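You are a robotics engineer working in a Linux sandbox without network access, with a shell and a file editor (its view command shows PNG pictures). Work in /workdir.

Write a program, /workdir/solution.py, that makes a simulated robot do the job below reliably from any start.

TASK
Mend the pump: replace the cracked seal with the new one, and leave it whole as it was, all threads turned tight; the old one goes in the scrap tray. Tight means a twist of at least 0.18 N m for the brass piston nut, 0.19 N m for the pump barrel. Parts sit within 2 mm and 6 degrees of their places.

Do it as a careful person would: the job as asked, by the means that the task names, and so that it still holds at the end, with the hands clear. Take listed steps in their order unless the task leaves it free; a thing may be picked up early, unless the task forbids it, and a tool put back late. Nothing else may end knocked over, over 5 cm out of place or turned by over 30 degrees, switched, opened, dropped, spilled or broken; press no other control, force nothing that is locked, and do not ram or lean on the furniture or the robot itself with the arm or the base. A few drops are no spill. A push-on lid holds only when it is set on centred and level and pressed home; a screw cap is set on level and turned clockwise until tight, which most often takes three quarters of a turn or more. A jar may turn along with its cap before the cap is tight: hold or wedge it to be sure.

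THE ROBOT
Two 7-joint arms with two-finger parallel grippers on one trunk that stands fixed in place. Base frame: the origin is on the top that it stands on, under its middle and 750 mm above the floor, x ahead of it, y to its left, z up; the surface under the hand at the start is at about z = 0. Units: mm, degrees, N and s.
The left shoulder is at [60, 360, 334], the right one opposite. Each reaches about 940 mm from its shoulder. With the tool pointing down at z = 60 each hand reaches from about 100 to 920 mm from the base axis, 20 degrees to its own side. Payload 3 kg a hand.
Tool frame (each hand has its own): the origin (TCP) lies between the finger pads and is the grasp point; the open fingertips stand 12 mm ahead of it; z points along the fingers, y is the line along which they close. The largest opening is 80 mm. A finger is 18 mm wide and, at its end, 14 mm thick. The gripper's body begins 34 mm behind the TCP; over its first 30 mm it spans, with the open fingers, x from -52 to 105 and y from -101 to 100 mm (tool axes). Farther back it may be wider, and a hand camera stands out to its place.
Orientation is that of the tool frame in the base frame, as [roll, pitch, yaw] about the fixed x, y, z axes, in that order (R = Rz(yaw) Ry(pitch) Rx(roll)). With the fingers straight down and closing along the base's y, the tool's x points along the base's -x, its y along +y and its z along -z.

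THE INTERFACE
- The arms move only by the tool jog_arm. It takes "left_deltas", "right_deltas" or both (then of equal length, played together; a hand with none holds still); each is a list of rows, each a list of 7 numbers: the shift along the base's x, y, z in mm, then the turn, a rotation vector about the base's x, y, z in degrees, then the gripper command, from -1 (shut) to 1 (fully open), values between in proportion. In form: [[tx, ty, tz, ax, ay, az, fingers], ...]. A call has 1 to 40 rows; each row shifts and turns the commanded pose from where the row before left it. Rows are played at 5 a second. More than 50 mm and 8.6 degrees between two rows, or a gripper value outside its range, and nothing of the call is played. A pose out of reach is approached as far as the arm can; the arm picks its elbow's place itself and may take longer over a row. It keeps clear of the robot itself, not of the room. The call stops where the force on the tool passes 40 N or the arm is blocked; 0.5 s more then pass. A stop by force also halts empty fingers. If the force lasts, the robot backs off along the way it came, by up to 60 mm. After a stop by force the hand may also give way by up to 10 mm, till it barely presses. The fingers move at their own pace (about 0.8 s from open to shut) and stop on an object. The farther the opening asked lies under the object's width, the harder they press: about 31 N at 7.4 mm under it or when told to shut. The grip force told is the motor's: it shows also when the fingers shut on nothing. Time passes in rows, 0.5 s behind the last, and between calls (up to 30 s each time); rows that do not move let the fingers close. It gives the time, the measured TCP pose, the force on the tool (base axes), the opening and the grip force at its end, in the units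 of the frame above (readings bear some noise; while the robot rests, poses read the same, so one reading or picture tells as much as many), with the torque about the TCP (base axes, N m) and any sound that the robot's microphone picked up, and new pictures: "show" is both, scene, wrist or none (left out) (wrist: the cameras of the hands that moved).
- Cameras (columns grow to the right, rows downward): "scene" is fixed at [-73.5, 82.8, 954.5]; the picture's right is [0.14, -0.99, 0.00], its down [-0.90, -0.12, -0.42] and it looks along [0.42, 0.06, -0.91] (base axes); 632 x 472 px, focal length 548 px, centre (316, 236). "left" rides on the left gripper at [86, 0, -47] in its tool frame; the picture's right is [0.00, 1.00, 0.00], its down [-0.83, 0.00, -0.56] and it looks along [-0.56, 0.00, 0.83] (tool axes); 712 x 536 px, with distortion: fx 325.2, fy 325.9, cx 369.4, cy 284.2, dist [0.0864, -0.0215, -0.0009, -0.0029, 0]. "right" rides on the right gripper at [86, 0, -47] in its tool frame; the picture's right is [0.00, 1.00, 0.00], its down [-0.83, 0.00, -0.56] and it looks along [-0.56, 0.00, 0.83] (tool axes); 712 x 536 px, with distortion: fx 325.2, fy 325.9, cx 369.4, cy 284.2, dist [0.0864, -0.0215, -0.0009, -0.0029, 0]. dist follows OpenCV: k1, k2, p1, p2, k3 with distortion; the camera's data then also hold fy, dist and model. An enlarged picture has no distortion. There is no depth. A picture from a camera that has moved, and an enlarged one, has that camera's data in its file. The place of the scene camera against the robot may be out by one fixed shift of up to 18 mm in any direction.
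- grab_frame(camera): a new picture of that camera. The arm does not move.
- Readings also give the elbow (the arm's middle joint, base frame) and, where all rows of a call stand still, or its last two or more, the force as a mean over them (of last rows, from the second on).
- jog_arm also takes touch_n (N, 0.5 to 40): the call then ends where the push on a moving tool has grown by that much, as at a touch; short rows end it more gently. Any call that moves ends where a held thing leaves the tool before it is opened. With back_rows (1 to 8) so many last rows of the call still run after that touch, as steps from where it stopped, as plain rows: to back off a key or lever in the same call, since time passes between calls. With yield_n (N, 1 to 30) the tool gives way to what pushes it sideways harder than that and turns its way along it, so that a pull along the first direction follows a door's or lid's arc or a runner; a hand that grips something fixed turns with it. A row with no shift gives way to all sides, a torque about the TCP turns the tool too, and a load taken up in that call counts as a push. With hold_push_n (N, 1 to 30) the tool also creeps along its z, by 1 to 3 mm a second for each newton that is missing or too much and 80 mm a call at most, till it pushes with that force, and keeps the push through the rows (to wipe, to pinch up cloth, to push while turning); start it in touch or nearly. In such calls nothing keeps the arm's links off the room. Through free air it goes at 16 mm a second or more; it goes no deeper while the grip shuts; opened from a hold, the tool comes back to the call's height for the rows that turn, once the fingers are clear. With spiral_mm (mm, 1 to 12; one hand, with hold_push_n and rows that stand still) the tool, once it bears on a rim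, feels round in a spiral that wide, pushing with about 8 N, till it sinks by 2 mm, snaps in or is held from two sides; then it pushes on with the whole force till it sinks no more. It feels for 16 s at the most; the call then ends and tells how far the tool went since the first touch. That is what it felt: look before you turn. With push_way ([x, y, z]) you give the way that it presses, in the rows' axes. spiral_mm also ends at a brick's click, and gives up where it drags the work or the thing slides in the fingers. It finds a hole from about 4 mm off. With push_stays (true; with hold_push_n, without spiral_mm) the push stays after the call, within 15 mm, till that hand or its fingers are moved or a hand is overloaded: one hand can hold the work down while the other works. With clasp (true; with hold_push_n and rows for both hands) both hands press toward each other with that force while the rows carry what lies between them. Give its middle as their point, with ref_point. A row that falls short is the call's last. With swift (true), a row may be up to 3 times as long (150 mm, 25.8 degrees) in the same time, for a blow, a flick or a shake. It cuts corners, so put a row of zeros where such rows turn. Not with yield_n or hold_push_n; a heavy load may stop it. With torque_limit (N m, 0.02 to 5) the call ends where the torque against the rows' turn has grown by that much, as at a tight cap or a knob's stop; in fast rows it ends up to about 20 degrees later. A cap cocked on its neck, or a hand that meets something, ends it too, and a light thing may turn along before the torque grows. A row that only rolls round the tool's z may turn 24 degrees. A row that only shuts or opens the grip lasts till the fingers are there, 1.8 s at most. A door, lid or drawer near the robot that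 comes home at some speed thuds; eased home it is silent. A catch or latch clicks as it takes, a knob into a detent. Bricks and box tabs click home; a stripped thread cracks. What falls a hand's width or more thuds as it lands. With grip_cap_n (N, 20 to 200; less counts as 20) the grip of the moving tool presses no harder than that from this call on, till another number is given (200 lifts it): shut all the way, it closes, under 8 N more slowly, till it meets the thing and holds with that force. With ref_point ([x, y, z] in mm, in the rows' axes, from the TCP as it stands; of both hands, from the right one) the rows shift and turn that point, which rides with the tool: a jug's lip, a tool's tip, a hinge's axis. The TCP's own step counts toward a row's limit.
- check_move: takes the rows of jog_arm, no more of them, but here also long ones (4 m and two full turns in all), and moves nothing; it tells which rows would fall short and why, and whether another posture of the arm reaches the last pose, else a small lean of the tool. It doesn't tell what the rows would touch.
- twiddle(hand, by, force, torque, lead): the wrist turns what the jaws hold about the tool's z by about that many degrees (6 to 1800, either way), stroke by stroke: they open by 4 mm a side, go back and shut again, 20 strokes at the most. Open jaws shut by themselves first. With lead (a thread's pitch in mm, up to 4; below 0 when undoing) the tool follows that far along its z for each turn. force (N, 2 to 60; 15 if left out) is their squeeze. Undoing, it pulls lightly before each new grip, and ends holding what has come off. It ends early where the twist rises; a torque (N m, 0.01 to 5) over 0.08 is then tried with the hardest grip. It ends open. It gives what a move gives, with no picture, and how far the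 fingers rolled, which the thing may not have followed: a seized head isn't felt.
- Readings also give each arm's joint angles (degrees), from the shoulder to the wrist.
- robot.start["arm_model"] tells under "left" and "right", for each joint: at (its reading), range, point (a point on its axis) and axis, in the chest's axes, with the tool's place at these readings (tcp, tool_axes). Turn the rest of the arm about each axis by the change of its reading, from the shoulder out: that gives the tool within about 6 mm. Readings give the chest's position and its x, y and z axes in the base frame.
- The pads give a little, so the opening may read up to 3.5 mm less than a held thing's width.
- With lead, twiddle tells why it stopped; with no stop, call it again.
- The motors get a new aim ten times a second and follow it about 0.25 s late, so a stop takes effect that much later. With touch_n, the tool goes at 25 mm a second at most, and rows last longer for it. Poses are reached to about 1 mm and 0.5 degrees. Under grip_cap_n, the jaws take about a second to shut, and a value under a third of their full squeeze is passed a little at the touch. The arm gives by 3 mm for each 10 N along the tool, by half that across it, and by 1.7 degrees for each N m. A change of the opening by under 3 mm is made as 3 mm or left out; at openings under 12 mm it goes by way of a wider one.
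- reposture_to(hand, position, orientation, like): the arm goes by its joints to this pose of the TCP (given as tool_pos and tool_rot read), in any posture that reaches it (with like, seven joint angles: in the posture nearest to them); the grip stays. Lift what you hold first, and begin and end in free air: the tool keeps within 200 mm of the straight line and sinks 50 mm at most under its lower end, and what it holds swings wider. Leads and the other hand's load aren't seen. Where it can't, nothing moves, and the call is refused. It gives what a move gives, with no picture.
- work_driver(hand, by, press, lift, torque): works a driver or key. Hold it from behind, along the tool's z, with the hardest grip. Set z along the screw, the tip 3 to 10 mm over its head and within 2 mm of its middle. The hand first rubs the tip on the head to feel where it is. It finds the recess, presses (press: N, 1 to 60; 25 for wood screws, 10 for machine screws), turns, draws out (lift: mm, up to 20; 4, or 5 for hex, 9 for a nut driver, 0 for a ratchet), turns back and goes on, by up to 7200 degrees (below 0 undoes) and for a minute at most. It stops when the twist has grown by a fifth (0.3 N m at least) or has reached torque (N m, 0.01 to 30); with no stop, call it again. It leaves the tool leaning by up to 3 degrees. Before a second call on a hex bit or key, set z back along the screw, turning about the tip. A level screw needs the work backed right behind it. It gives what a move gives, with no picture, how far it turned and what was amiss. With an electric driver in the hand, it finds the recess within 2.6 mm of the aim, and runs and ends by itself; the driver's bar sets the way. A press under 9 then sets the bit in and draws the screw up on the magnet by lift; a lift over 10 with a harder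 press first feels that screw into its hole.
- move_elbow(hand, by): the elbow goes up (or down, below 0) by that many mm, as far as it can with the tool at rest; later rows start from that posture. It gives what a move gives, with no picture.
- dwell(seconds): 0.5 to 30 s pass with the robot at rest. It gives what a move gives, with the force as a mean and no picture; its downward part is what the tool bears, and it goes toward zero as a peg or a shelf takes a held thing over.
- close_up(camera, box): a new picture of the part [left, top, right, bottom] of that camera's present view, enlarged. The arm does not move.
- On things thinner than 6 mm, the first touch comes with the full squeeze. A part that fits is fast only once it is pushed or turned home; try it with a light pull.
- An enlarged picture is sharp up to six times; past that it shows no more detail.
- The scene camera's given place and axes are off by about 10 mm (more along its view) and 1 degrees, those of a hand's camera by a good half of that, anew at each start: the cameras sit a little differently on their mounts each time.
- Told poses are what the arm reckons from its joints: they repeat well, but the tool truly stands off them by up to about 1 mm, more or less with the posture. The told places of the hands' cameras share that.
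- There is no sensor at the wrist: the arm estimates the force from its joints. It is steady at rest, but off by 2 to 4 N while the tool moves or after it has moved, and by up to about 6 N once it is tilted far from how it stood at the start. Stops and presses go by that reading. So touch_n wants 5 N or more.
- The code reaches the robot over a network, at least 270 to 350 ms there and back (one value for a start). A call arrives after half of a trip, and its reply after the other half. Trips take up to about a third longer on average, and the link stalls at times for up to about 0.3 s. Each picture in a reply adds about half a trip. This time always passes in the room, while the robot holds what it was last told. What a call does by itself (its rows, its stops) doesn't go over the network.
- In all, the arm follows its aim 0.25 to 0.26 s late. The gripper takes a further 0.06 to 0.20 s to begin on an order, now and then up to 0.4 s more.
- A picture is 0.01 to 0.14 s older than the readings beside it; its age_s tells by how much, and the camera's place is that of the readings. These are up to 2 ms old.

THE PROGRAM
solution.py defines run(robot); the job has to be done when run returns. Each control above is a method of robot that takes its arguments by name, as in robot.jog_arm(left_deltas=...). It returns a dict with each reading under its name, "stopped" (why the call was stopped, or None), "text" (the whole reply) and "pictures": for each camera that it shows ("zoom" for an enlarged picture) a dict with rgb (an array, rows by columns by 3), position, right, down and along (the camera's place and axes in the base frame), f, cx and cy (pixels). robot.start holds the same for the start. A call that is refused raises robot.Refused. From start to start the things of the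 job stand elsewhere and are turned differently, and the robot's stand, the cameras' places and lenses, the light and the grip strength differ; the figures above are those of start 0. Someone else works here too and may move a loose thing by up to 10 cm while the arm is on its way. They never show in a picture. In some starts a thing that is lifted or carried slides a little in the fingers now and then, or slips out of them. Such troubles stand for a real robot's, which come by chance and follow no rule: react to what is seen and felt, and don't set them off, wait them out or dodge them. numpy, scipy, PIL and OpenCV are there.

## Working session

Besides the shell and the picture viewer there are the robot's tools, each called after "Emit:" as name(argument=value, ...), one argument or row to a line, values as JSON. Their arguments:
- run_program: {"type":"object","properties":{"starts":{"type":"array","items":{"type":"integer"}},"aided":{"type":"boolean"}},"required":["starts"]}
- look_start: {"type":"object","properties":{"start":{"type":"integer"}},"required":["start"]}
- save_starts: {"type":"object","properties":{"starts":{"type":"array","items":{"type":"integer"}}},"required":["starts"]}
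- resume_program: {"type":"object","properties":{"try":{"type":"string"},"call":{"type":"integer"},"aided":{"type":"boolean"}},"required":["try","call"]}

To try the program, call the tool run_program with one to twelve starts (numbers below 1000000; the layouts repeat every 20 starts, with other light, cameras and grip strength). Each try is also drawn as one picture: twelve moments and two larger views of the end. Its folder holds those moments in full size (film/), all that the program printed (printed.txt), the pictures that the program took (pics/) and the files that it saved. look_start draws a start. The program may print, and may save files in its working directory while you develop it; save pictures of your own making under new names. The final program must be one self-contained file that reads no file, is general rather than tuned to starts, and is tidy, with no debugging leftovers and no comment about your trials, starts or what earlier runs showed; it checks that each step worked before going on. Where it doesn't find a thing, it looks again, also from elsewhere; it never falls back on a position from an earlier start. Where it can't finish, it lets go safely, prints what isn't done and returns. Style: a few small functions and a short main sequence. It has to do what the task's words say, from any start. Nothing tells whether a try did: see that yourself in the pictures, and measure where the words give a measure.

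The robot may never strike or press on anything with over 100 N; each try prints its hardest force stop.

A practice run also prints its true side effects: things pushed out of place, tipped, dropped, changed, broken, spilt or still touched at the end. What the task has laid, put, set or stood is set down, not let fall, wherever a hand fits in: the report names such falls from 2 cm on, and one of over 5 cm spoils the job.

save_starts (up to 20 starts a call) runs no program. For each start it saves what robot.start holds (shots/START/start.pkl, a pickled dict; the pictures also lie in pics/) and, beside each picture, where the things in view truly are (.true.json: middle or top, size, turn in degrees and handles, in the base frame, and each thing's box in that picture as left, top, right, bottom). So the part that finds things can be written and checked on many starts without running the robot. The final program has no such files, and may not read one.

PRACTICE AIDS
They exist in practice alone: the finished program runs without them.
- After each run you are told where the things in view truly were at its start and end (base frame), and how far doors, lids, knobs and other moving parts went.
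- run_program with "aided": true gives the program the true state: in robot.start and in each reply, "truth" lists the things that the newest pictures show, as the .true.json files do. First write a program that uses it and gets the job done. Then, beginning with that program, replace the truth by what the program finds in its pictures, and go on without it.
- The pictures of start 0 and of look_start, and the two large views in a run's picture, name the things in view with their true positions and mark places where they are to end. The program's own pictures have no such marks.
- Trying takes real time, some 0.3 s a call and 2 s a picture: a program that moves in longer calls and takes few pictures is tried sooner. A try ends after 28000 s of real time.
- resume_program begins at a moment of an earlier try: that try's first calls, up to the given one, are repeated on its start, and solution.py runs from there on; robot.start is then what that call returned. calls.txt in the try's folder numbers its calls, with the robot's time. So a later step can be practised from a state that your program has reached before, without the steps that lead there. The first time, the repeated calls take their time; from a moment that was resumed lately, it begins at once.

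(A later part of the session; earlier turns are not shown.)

```bash
cd /workdir; ls; ls dev tmp runs; cat dev/core.py
```

```text
__pycache__
dev
lib.py
mont.py
pics
runs
shots
solution.py
start0
tmp
dev:
core.py
fix1.npy
fix15.npy
fix18.npy
prof.py
prof2.py
t_dims.py
t_fit.py
vis.py

runs:
002_start1
003_start1
004_start1
005_start1
006_start1
006_start2
007_start1
008_start1
009_start12
009_start14
009_start16
009_start2
009_start6
009_start9
010_start0
010_start1
010_start3
010_start4
010_start5
010_start7
010_start8
011_start1
011_start15
011_start18
012_start1
012_start18
013_start15
013_start18
013_start3

tmp:
a.png
col.py
exp011.py
exp012.py
exp013.py
f1.png
f15.png
f18.png
m0.png
m1.png
m12.png
m18.png
m2.png
m6.png
prof.py
sv.py
"""Mend the foot pump: swap its cracked seal for the new one and screw it together again.

Lengths are in mm and angles in degrees, in the robot's base frame. A part's place is that
of its foot, the middle of the end that it stands on.
"""
from dataclasses import dataclass
from itertools import groupby, product

import cv2
import numpy as np
from scipy import ndimage
from scipy.optimize import least_squares, minimize
from scipy.spatial import cKDTree
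from scipy.spatial.transform import Rotation


# ---------------------------------------------------------------- the parts

@dataclass(frozen=True)
class Part:
    """A turned part, told by (radius, height) pairs."""
    name: str
    colour: str
    profile: tuple       # its half section
    rings: tuple         # its circular edges
    walls: tuple         # its upright outer faces: (radius, from, to)
    width: float         # across the place where it is gripped
    grip: float          # the TCP's height over its foot
    seat: float          # its foot's height in the whole pump
    pitch: float = 0.0
    thread: float = 0.0  # how far over its seat it rests when unscrewed

    @property
    def radius(self):
        return max(r for r, _ in self.profile)

    @property
    def height(self):
        return max(z for _, z in self.profile)


CUP = ((3.3, 0), (21.6, 0), (22.3, 11.7), (21, 14), (19.6, 14), (18.4, 3), (3.3, 3))
CUP_RINGS = ((21.6, 0), (22.3, 11.7), (21, 14), (19.6, 14), (3.3, 3))
OLD = Part('cracked seal', 'grey', CUP, CUP_RINGS, (), width=44, grip=14.5, seat=87)
NEW = Part('new seal', 'orange', CUP, CUP_RINGS, (), width=44, grip=14.5, seat=87)
NUT = Part('nut', 'yellow',
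           ((0, 0), (17, 0), (17, 2.7), (6, 2.7), (6, 15), (12.1, 15), (12.1, 26), (0, 26)),
           ((17, 0), (17, 2.7), (12.1, 15), (12.1, 26), (3.2, 26), (3.2, 0)), ((12.1, 15, 26),),
           width=24, grip=25, seat=90, pitch=1, thread=6)
BARREL = Part('barrel', 'blue',
              ((0, 0), (25.5, 0), (25.5, 93.5), (23, 96), (3, 96), (3, 108), (0, 108)),
              ((25.5, 0), (25.5, 93.5), (23, 96)), ((25.5, 0, 93.5),),
              width=51, grip=87, seat=30, pitch=2, thread=5.5)
STUD_TOP = 103
TRAY_SIZE, TRAY_FLOOR = np.array([120, 100]), 4
LOW_THINGS = 27          # the pump's frame and the tray are no higher than this
TIGHT = {NUT: 0.18, BARREL: 0.19}

# Bounds on log(red / green) and log(green / blue), less those of the bench's wood.
COLOURS = {'wood': ((-0.09, -0.14), (0.10, 0.16)),
           'blue': ((-3.0, -3.0), (-0.38, -0.5)),
           'orange': ((0.10, -0.02), (0.45, 1.0)),
           'yellow': ((-0.2, 0.18), (0.2, 3.0)),
           'grey': ((-0.45, -0.65), (-0.11, -0.17))}

CELL = 3.0
GRID = np.dstack(np.meshgrid(np.arange(-90, 630, CELL), np.arange(-390, 390, CELL), 0.0, indexing='ij'))
UP = np.array([0.0, 0.0, 1.0])
UPRIGHT = Rotation.identity()
DOWNWARD = Rotation.from_euler('y', 180, degrees=True)


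class Mishap(Exception):
    """A step went wrong and may be tried again."""


class Stuck(Exception):
    """The job can't go on."""


def unit(vectors):
    return vectors / np.linalg.norm(vectors, axis=-1, keepdims=True)


def apart(a, b):
    """The level distance between places."""
    return np.linalg.norm(np.asarray(a)[..., :2] - np.asarray(b)[..., :2], axis=-1)


def at_height(place, z):
    return np.array([place[0], place[1], z], float)


def about(axis, angle):
    return Rotation.from_euler(axis, angle, degrees=True)


def attitude(yaw, tilt):
    """The tool pointing down, leaning away from its camera by tilt and turned by yaw."""
    return about('z', yaw) * about('y', tilt) * DOWNWARD


# ---------------------------------------------------------------- pictures

def sample(image, pixels):
    """The image's values at these pixels; zero outside it."""
    flat = pixels.reshape(-1, pixels.shape[-2], 2).astype(np.float32)
    values = cv2.remap(image, flat, None, cv2.INTER_LINEAR)
    return values.reshape(pixels.shape[:-1] + image.shape[2:])


class View:
    """A picture, with its camera's place put right by fix: a shift and a turn in its own axes."""

    def __init__(self, picture, fix):
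        self.picture = picture
        told = np.array([picture['right'], picture['down'], picture['along']], float)
        self.origin = picture['position'] + fix[:3] @ told
        self.axes = Rotation.from_rotvec(fix[3:], degrees=True).as_matrix() @ told
        self.size = np.array(picture['rgb'].shape[1::-1])

    def local(self, points):
        return (points - self.origin) @ self.axes.T

    def pixels(self, points):
        lens, local = self.picture, self.local(points)
        x, y = np.moveaxis(local[..., :2] / np.maximum(local[..., 2:], 1), -1, 0)
        if 'dist' in lens:
            k1, k2, p1, p2, k3 = lens['dist']
            r2 = np.minimum(x * x + y * y, 3)
            bend = 1 + r2 * (k1 + r2 * (k2 + r2 * k3)) + 2 * p1 * y + 2 * p2 * x
            x, y = x * bend + p2 * r2, y * bend + p1 * r2
        return np.stack([lens['cx'] + lens['f'] * x, lens['cy'] + lens.get('fy', lens['f']) * y], -1)

    def shows(self, points):
        pixels = self.pixels(points)
        return ((pixels > 2) & (pixels < self.size - 3)).all(-1)

    def shades(self, blur):
        """Log brightness, log(red / green) and log(green / blue)."""
        r, g, b = np.moveaxis(np.log(self.picture['rgb'].astype(np.float32) + 4), -1, 0)
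        return cv2.GaussianBlur(np.dstack([(r + g + b) / 3, r - g, g - b]), (0, 0), blur)

    def slopes(self, blur):
        """The structure tensor (xx, xy, yy) of the shades."""
        shades = self.shades(blur)
        gx, gy = (cv2.Sobel(shades, -1, *way) * (blur / 8) for way in ((1, 0), (0, 1)))
        return np.dstack([(gx * gx).sum(-1), (gx * gy).sum(-1), (gy * gy).sum(-1)])

    def tints(self, height):
        """The colour ratios over the bench's grid, seen as if it lay at this height."""
        return sample(self.shades(1.0), self.pixels(GRID + height * UP))[..., 1:]

    def mask(self, colour, wood, height):
        """The grid's cells that show this colour."""
        low, high = COLOURS[colour]
        tints = self.tints(height) - wood
        return ((tints > low) & (tints < high)).all(-1) & self.shows(GRID + height * UP)


def wood_tint(view):
    tints = view.tints(0)[apart(GRID, (200, 0)) < 220]
    return np.median(tints[tints[:, 1] > 0.22], axis=0)


def blobs(mask, least, most):
    """The grid's places in each patch of the mask whose area lies within these bounds."""
    labels, count = ndimage.label(ndimage.binary_opening(ndimage.binary_closing(mask)))
    patches = (GRID[labels == label] for label in range(1, count + 1))
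    return [patch for patch in patches if least < len(patch) * CELL ** 2 < most]


def outline(part, eye):
    """Points and tangents of the part's edges that show from eye, all in the part's own frame."""
    points, tangents = [], []
    for r, z in part.rings:
        a = np.linspace(0, 2 * np.pi, int(24 + 2.5 * r), endpoint=False)
        points.append(np.c_[r * np.cos(a), r * np.sin(a), z + 0 * a])
        tangents.append(np.c_[-np.sin(a), np.cos(a), 0 * a])
    for (r, low, high), side in product(part.walls, (-1, 1)):
        if np.hypot(*eye[:2]) > r:
            a = np.arctan2(eye[1], eye[0]) + side * np.arccos(r / np.hypot(*eye[:2]))
            rise = np.outer(np.arange(low, high, 3.0), UP)
            points.append(rise + [r * np.cos(a), r * np.sin(a), 0])
            tangents.append(0 * rise + UP)
    points, tangents = np.vstack(points), np.vstack(tangents)
    section = cv2.fillPoly(np.zeros((1200, 320), np.uint8), [np.int32(np.array(part.profile) * 10)], 1)
    section = cv2.erode(section, np.ones((5, 5)))
    rays = points[:, None] + unit(eye - points)[:, None] * np.arange(0.5, 110, 0.7)[:, None]
    hidden = sample(section, 10 * np.dstack([np.hypot(rays[..., 0], rays[..., 1]), rays[..., 2]])).any(1)
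    return points[~hidden], tangents[~hidden]


def edge_contrast(slopes, pixels, tangents):
    """How fast the picture changes across and along the given edge directions."""
    xx, xy, yy = np.moveaxis(sample(slopes, pixels), -1, 0)
    u, v = tangents.T
    along = np.maximum(xx * u * u + 2 * xy * u * v + yy * v * v, 0)
    return np.sqrt(np.maximum(xx + yy - along, 0)), np.sqrt(along)


def fit(view, part, foot, reach, lean=UPRIGHT, may_lean=False):
    """Lay the part's outline on the picture's edges, within about reach (x, y, z) of foot.

    Gives the foot, the lean and the share of the outline that lies on an edge.
    """
    free = np.r_[np.array(reach) > 0, may_lean, may_lean]
    middle = part.height / 2 * UP
    scale = view.picture['f'] / view.local(foot + lean.apply(middle))[2]
    for blur, span in ((0.8, reach), (0.35, np.minimum(reach, 3)), (0.2, np.zeros(3))):
        slopes = view.slopes(max(blur * scale, 1.2))
        points, tangents = outline(part, lean.inv().apply(view.origin - foot))
        pixels = view.pixels(foot + lean.apply(points))
        tangents = unit(view.pixels(foot + lean.apply(points + 0.1 * tangents)) - pixels)

        def worth(places):
            across, along = edge_contrast(slopes, view.pixels(places), tangents)
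            return (np.sqrt(across + 0.002) - np.sqrt(along + 0.002)).mean(-1)

        def moved(values):
            step = np.zeros(5)
            step[free] = values
            turned = lean * Rotation.from_rotvec([*step[3:], 0], degrees=True)
            return foot + step[:3] + lean.apply(middle) - turned.apply(middle), turned

        def cost(values):
            place, turned = moved(values)
            return -worth(place + turned.apply(points))

        counts = 2 * np.ceil(np.array(span) / blur / (1.5, 1.5, 2.2)).astype(int) + 1
        feet = foot + np.array(list(product(*(np.linspace(-r, r, n) for r, n in zip(span, counts)))))
        batches = np.array_split(feet, len(feet) // 900 + 1)
        foot = feet[np.concatenate([worth(some[:, None] + lean.apply(points)) for some in batches]).argmax()]
        simplex = np.vstack([np.zeros(free.sum()), np.eye(free.sum()) * blur * 1.5])
        foot, lean = moved(minimize(cost, simplex[0], method='Nelder-Mead',
                                    options=dict(initial_simplex=simplex, xatol=0.03, fatol=1e-4)).x)
    places = foot + lean.apply(points)
    across, along = edge_contrast(slopes, view.pixels(places), tangents)
    shown = view.shows(places)
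    return foot, lean, (across > 2 * along + 0.008)[shown].sum() / max(shown.sum(), 0.6 * len(shown))
```

```bash
cd /workdir; cat lib.py; echo ------; cat tmp/exp011.py; echo -----; cat dev/t_fit.py
```

```text
import numpy as np, cv2, pickle, time
from scipy.spatial.transform import Rotation as Rot
np.set_printoptions(suppress=True, precision=2, linewidth=200)

def down(yaw=0.0):
    return Rot.from_euler('z', yaw, degrees=True) * Rot.from_euler('xyz', [180, 0, 180], degrees=True)

class Arm:
    def __init__(s, robot, side):
        s.robot, s.side = robot, side
        s.sign = 1 if side == 'left' else -1
        s.take(robot.start)
        s.grip = 1.0 if s.r[side + '_finger_force'] < 5 else -1.0
        s.sync()
    def sync(s):
        s.aim = s.pos.copy(); s.aim_rot = s.rot
    def take(s, r):
        s.r = r
        s.pos = np.array(r[s.side + '_tool_pos'], float)
        s.rot = Rot.from_euler('xyz', r[s.side + '_tool_rot'], degrees=True)
        s.force = np.array(r[s.side + '_contact_force'], float)
        s.torque = np.array(r[s.side + '_torque'], float)
        s.width = r[s.side + '_width']
        s.joints = r[s.side + '_joint angles']
        return r
    @property
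    def yaw(s):
        m = s.aim_rot.as_matrix()
        return np.degrees(np.arctan2(-m[1, 0], -m[0, 0]))
    def rows(s, pos=None, rot=None, step=45, astep=8.4):
        d = np.zeros(3) if pos is None else np.array(pos, float) - s.aim
        a = np.zeros(3) if rot is None else (rot * s.aim_rot.inv()).as_rotvec(degrees=True)
        n = int(max(1, np.ceil(np.linalg.norm(d) / step), np.ceil(np.linalg.norm(a) / astep)))
        return [[*map(float, d / n), *map(float, a / n), s.grip]] * n
    def jog(s, rows, **kw):
        r = s.take(s.robot.jog_arm(**{s.side + '_deltas': rows}, **kw))
        for row in rows:
            s.aim = s.aim + row[:3]; s.aim_rot = Rot.from_rotvec(row[3:6], degrees=True) * s.aim_rot
        if r['stopped'] or 'hold_push_n' in kw or 'short' in r['text']:
            s.sync(); s.extra()
        return r
    def go(s, pos=None, rot=None, step=45, astep=8.4, **kw):
        rows = s.rows(pos, rot, step, astep)
        for i in range(0, len(rows), 40):
            r = s.jog(rows[i:i + 40], **kw)
            if r['stopped']: break
        return r
    def az(s, p):
        return np.degrees(np.arctan2(p[1] - 360 * s.sign, p[0] - 60))
    def wrist(s):
        """yaw against the arm's plane, unwrapped by the last joint"""
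        w = s.yaw - s.az(s.aim)
        return w + 360 * np.round((s.sign * s.joints[6] - w) / 360)
    def to(s, pos=None, yaw=None, w=None, step=45, **kw):
        pos = s.aim if pos is None else np.array(pos, float)
        now = s.wrist() + s.az(s.aim)
        if w is not None: yaw = w + s.az(pos)
        elif yaw is None: yaw = now
        else:
            mid = s.az(pos) - 45 * s.sign
            yaw = yaw + 360 * np.round((mid - yaw) / 360)
        turn = yaw - now
        d = pos - s.aim
        lean = (down(s.yaw) * s.aim_rot.inv()).as_rotvec(degrees=True)
        pure = np.linalg.norm(d) < 1e-6 and np.linalg.norm(lean) < 1e-3
        n = int(max(1, np.ceil(np.linalg.norm(d) / step), np.ceil((abs(turn) + np.linalg.norm(lean)) / (23.5 if pure else 8.4))))
        rots = [Rot.from_euler('z', turn * k / n, degrees=True) * Rot.from_rotvec(lean * k / n, degrees=True) for k in range(n + 1)]
        rows = [[*map(float, d / n), *map(float, (b * a.inv()).as_rotvec(degrees=True)), s.grip] for a, b in zip(rots, rots[1:])]
        for i in range(0, len(rows), 40):
            r = s.jog(rows[i:i + 40], **kw)
            if r['stopped']: break
        return r
    def settle(s, xy, tol=0.25, n=4):
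        for i in range(n):
            e = np.array(xy) - s.pos[:2]
            if np.linalg.norm(e) < tol: break
            s.go(s.aim + [*e, 0]); s.say('   settle')
    def roll_rows(s, deg, astep=23.5):
        n = int(max(1, np.ceil(abs(deg) / astep)))
        ax = -s.aim_rot.as_matrix()[:, 2] * deg / n
        return [[0, 0, 0, *map(float, ax), s.grip]] * n
    def roll(s, deg, astep=23.5, **kw):
        return s.jog(s.roll_rows(deg, astep), **kw)
    def fingers(s, width, **kw):
        s.grip = float(np.clip(width / 40 - 1, -1, 1))
        return s.jog([[0, 0, 0, 0, 0, 0, s.grip]], **kw)
    def say(s, tag):
        r = s.r
        m = s.rot.as_matrix()
        print(tag, 't=%.1f' % r['clock'], 'pos', s.pos, 'err', s.pos - s.aim, 'yaw %.1f' % np.degrees(np.arctan2(-m[1, 0], -m[0, 0])), 'lean', np.degrees(m[:2, 2]).round(1), 'F', s.force, 'T', s.torque, 'w', s.width, r[s.side + '_finger_force'], 'q', np.round(s.joints).astype(int), 'STOP' if r['stopped'] else '', r['stopped'] or '')
    def extra(s):
        keys = ('clock', 'left_', 'right_', 'chest')
        print('   >>', ' | '.join(l for l in s.r['text'].split('\n') if not l.startswith(keys)))

def truth(r, skip=('leaf', 'tray', 'lever', 'gear', 'new')):
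    for t in r.get('truth', []):
        if not any(k in t['name'] for k in skip): print('     ', t['name'], t['centre'], 'yaw', t['yaw'], 'tilt', t['tilt'], t['foot_top_z'])
------
import sys, re; sys.path.insert(0, '/workdir')
from lib import *
P = np.array([355., 110.])
LOG = []
def G(w): return float(np.clip(w / 40 - 1, -1, 1))
def look(A, tag, point, half=40):
    cam = A.robot.start['pictures'][A.side]
    R0 = Rot.from_euler('xyz', A.robot.start[A.side + '_tool_rot'], degrees=True); p0 = np.array(A.robot.start[A.side + '_tool_pos'])
    q = R0.apply(A.rot.inv().apply(np.array(point, float) - A.pos)) + p0 - cam['position']
    d = q @ cam['along']; u = cam['cx'] + cam['f'] * (q @ cam['right']) / d; v = cam['cy'] + cam['f'] * (q @ cam['down']) / d
    h = cam['f'] * half / d
    H, W = cam['rgb'].shape[:2]
    r = A.robot.close_up(camera=A.side, box=[int(max(0, u - 1.33 * h)), int(max(0, v - h)), int(min(W, u + 1.33 * h)), int(min(H, v + h))])
    LOG.append(dict(tag=tag, pos=A.pos, rot=A.rot.as_matrix(), pic=r['pictures']['zoom'], truth=r.get('truth'), point=point, width=A.width))
    pickle.dump(LOG, open('log.pkl', 'wb'))
    truth(r, ('leaf', 'tray', 'lever', 'gear') + tuple(k for k in ('barrel', 'nut', 'new', 'cracked') if k not in tag))
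def regrip(A, width, w, dz):
    rows = [[0, 0, dz, 0, 0, 0, A.grip], [0, 0, 0, 0, 0, 0, G(width + 9)]]
    A.grip = G(width + 9); rows += A.roll_rows(w - A.wrist())
    A.grip = -1; rows += [[0, 0, 0, 0, 0, 0, -1]]
    return rows
def unscrew(A, name, width, pitch):
    for k in range(12):
        A.jog(regrip(A, width, -75, 0 if k == 0 else -4 + pitch * 0.72) + A.roll_rows(260)); A.say('stroke')
        z0 = A.pos[2]
        A.go(A.aim + [0, 0, 4])
        if k == 0: look(A, name + ' first stroke', A.pos)
        if A.pos[2] - z0 > 2.5: print('free after', k + 1); return True
def screw(A, name, width, pitch, limit):
    for k in range(12):
        A.jog(regrip(A, width, 185, 0)); A.go(A.aim + [0, 0, -1.5]); 
        A.roll(-260, torque_limit=limit); A.say('screw')
        stopped = A.r['stopped']
        look(A, name + ' screwed', A.pos)
        if stopped: break
        A.go([*P, A.pos[2]])
    for i in range(6):
        A.roll(-6, 3); A.say(' tighten')
        truth(A.robot.close_up(camera=A.side, box=[200, 200, 500, 450]), ('leaf', 'tray', 'lever', 'gear') + tuple(k for k in ('barrel', 'nut', 'new', 'cracked') if k not in name))
def lower(A, xy, z, tag):
    A.to([*xy, z], touch_n=6, step=3); A.say(tag)
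def run(robot):
    t = {t['name']: t.get('centre', t.get('top')) for t in robot.start['truth']}
    S, T = t['new seal'][:2], t['scrap tray'][:2]
    off = np.array([{257: 0, 254: 1, 221: 2}[int(S[0])], 0])
    B, N = (200, 130), (250, 260)
    L = Arm(robot, 'left'); R = Arm(robot, 'right')
    t0 = L.r['clock']
    L.take(robot.reposture_to(hand='left', position=[280, 590, 400], orientation=[180, 0, 180], like=[-45, -40, 0, 145, 0, 75, -45])); L.say('parked')
    R.to([*P, 260], 0); look(R, 'barrel high', [*P, 110], 55)
    R.to([*P, 160]); look(R, 'barrel low', [*P, 115], 45)
    R.to(yaw=180); look(R, 'barrel low', [*P, 115], 45)
    R.to([*P, 118], step=20); R.settle(P)
    if not unscrew(R, 'barrel', 51, 2): return
    R.to([*P, 215], step=15); look(R, 'barrel held', R.pos + [0, 0, -35], 70)
    R.to([*B, 215], 60); R.to([*B, 100]); lower(R, B, 75, 'barrel down')
    R.fingers(75); R.to([*B, 160]); R.fingers(36)
    R.to([*P, 160], 0); look(R, 'nut cracked on pump', [*P, 103], 35)
    R.to([*P, 114.5], step=20); R.settle(P)
    if not unscrew(R, 'nut', 24.5, 1): return
    R.to([*P, 160], step=15); look(R, 'nut held', R.pos + [0, 0, -10], 28)
    R.to([*N, 160], 90); R.to([*N, 38]); lower(R, N, 15, 'nut down')
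    R.fingers(60); R.to([*N, 160]); R.to([*P, 160], 60); look(R, 'cracked on pump', [*P, 95], 35)
    R.to([*P, 101], step=20); R.settle(P); R.fingers(0); R.say('grip old')
    R.to([*P, 112], step=4); R.say('up'); R.to([*P, 150]); look(R, 'cracked held', R.pos + [0, 0, -7], 32)
    R.to([*T, 150], 0); R.to([*T, 32]); lower(R, T, 10, 'old down'); R.fingers(56)
    R.to([*T, 150], show='wrist'); look(R, 'cracked in tray', [*T, 10], 70)
    R.to([*P, 150], 60); look(R, 'bare piston', [*P, 90], 35)
    R.to([*S, 150], 60); look(R, 'new on bench', [*S, 7], 40)
    R.to([*S, 50]); look(R, 'new on bench', [*S, 7], 35)
    R.to([*S, 14], step=15); R.settle(S); R.fingers(0); R.say('grip new')
    R.to([*S, 140]); R.to([*P, 140]); look(R, 'new held', R.pos + [0, 0, -7], 32)
    R.to([*P, 122]); R.settle(P + off); lower(R, R.aim[:2], 96, 'new on stud')
    if R.pos[2] > 104:
        R.jog([[0, 0, 0, 0, 0, 0, -1]] * 2, hold_push_n=8, spiral_mm=4); R.say('spiral')
    R.fingers(60); R.to([*P, 150]); look(R, 'new on pump', [*P, 95], 35)
    R.to([*N, 150], 90); look(R, 'nut on bench', [*N, 13], 35)
    R.to([*N, 60]); look(R, 'nut on bench', [*N, 13], 30)
    R.to([*N, 24.5], step=15); R.settle(N); R.fingers(0); R.say('grip nut')
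    R.to([*N, 150]); R.to([*P, 150], w=185); look(R, 'nut held', R.pos + [0, 0, -10], 28)
    R.to([*P, 135]); R.settle(P + off); lower(R, R.aim[:2], 110, 'nut on stud')
    if R.pos[2] > 123:
        R.jog([[0, 0, 0, 0, 0, 0, -1]] * 2, hold_push_n=8, spiral_mm=4); R.say('spiral')
    R.fingers(34); R.to([*P, R.pos[2]]); R.settle(P)
    screw(R, 'nut', 24.5, 1, 0.2)
    R.fingers(40); R.to([*P, 160]); R.fingers(80); look(R, 'nut new on pump', [*P, 103], 35)
    R.to([*B, 160], 60); look(R, 'barrel on bench', [*B, 85], 45)
    R.to([*B, 88], step=20); R.settle(B); R.fingers(0); R.say('grip barrel')
    R.to([*B, 215]); R.to([*P, 215], w=185); look(R, 'barrel held', R.pos + [0, 0, -35], 70)
    R.to([*P, 195]); R.settle(P + off); lower(R, R.aim[:2], 112, 'barrel on')
    if R.pos[2] > 128:
        R.jog([[0, 0, 0, 0, 0, 0, -1]] * 2, hold_push_n=8, spiral_mm=4); R.say('spiral')
        lower(R, R.aim[:2], 112, 'barrel on')
    R.fingers(60); R.to([*P, R.pos[2]]); R.settle(P)
    screw(R, 'barrel', 51, 2, 0.25)
    R.fingers(80); R.to([*P, 200]); look(R, 'barrel end', [*P, 100], 55)
-----
import sys, pickle, time; sys.path.insert(0,'/workdir/dev')
from core import *
np.set_printoptions(suppress=True, precision=2, linewidth=200)
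def draw(view, part, foot, lean, txt='', W=480):
    im=view.picture['rgb'][:,:,::-1].copy()
    pts=foot+lean.apply(outline(part,lean.inv().apply(view.origin-foot))[0])
    for u,v in view.pixels(pts): cv2.circle(im,(int(u*16),int(v*16)),24,(0,255,0),-1,cv2.LINE_AA,4)
    im=cv2.resize(im,(W,int(W*.75)),interpolation=cv2.INTER_AREA); cv2.putText(im,txt,(4,16),0,.5,(255,255,0),1); return im
def calib(pics, foot):
    fix=np.zeros(6); top=96*UP
    for _ in range(2):
        seen=[]
        for p in pics:
            v=View(p,fix); f,_,q=fit(v,BARREL,foot,(9,9,9)); seen.append(v.local(f+top))
        def res(x):
            out=[x[:3]/5,x[3:6]/.4]
            for p,s in zip(pics,seen):
                e=View(p,x[:6]).local(np.r_[x[6:],30]+top)-s; d=unit(s); a=e@d
                out+=[(e-a*d)/.3,[a/.6]]
            return np.concatenate(out)
        r=least_squares(res,np.r_[fix,foot[:2]]); fix=r.x[:6]; foot=np.r_[r.x[6:],30]
    print('fix',fix,foot,r.fun[6:]); return fix
if __name__=='__main__':
  rng=np.random.default_rng(0)
  for s in (1,15,18):
    LOG=pickle.load(open(f'runs/011_start{s}/log.pkl','rb'))
    fix=calib([l['pic'] for l in LOG[:3]],np.array([355,110,30.]))
    ims=[]
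    for l in LOG:
        for part,key,name in ((BARREL,'barrel','pump barrel'),(NUT,'nut','brass piston nut'),(OLD,'cracked','cracked seal'),(NEW,'new','new seal')):
            if not l['tag'].startswith(key): continue
            t=[t for t in l['truth'] if t['name']==name]
            if not t: print('no truth',l['tag']); continue
            t=t[0]; true=np.array(t['centre'])-part.height/2*UP
            v=View(l['pic'],fix); t0=time.time()
            held='held' in l['tag']
            f,lean,q=fit(v,part,true+rng.uniform(-3,3,3),(5,5,6),may_lean=held); dt=time.time()-t0
            neg=[fit(v,part,true+d,(5,5,6))[2] for d in ([14,0,0],[0,-14,0],[-20,20,0])]
            print(s,'%-22s'%l['tag'],'err',f+lean.apply(part.height/2*UP)-t['centre'],'lean',lean.as_rotvec(degrees=True),t['tilt'],'q %.2f'%q,'neg',np.array(neg),'%.1fs'%dt)
            ims.append(draw(v,part,f,lean,l['tag']+' %.2f'%q,380))
    while len(ims)%5: ims.append(0*ims[0])
    cv2.imwrite(f'tmp/f{s}.png',np.vstack([np.hstack(ims[i:i+5]) for i in range(0,len(ims),5)]))
```

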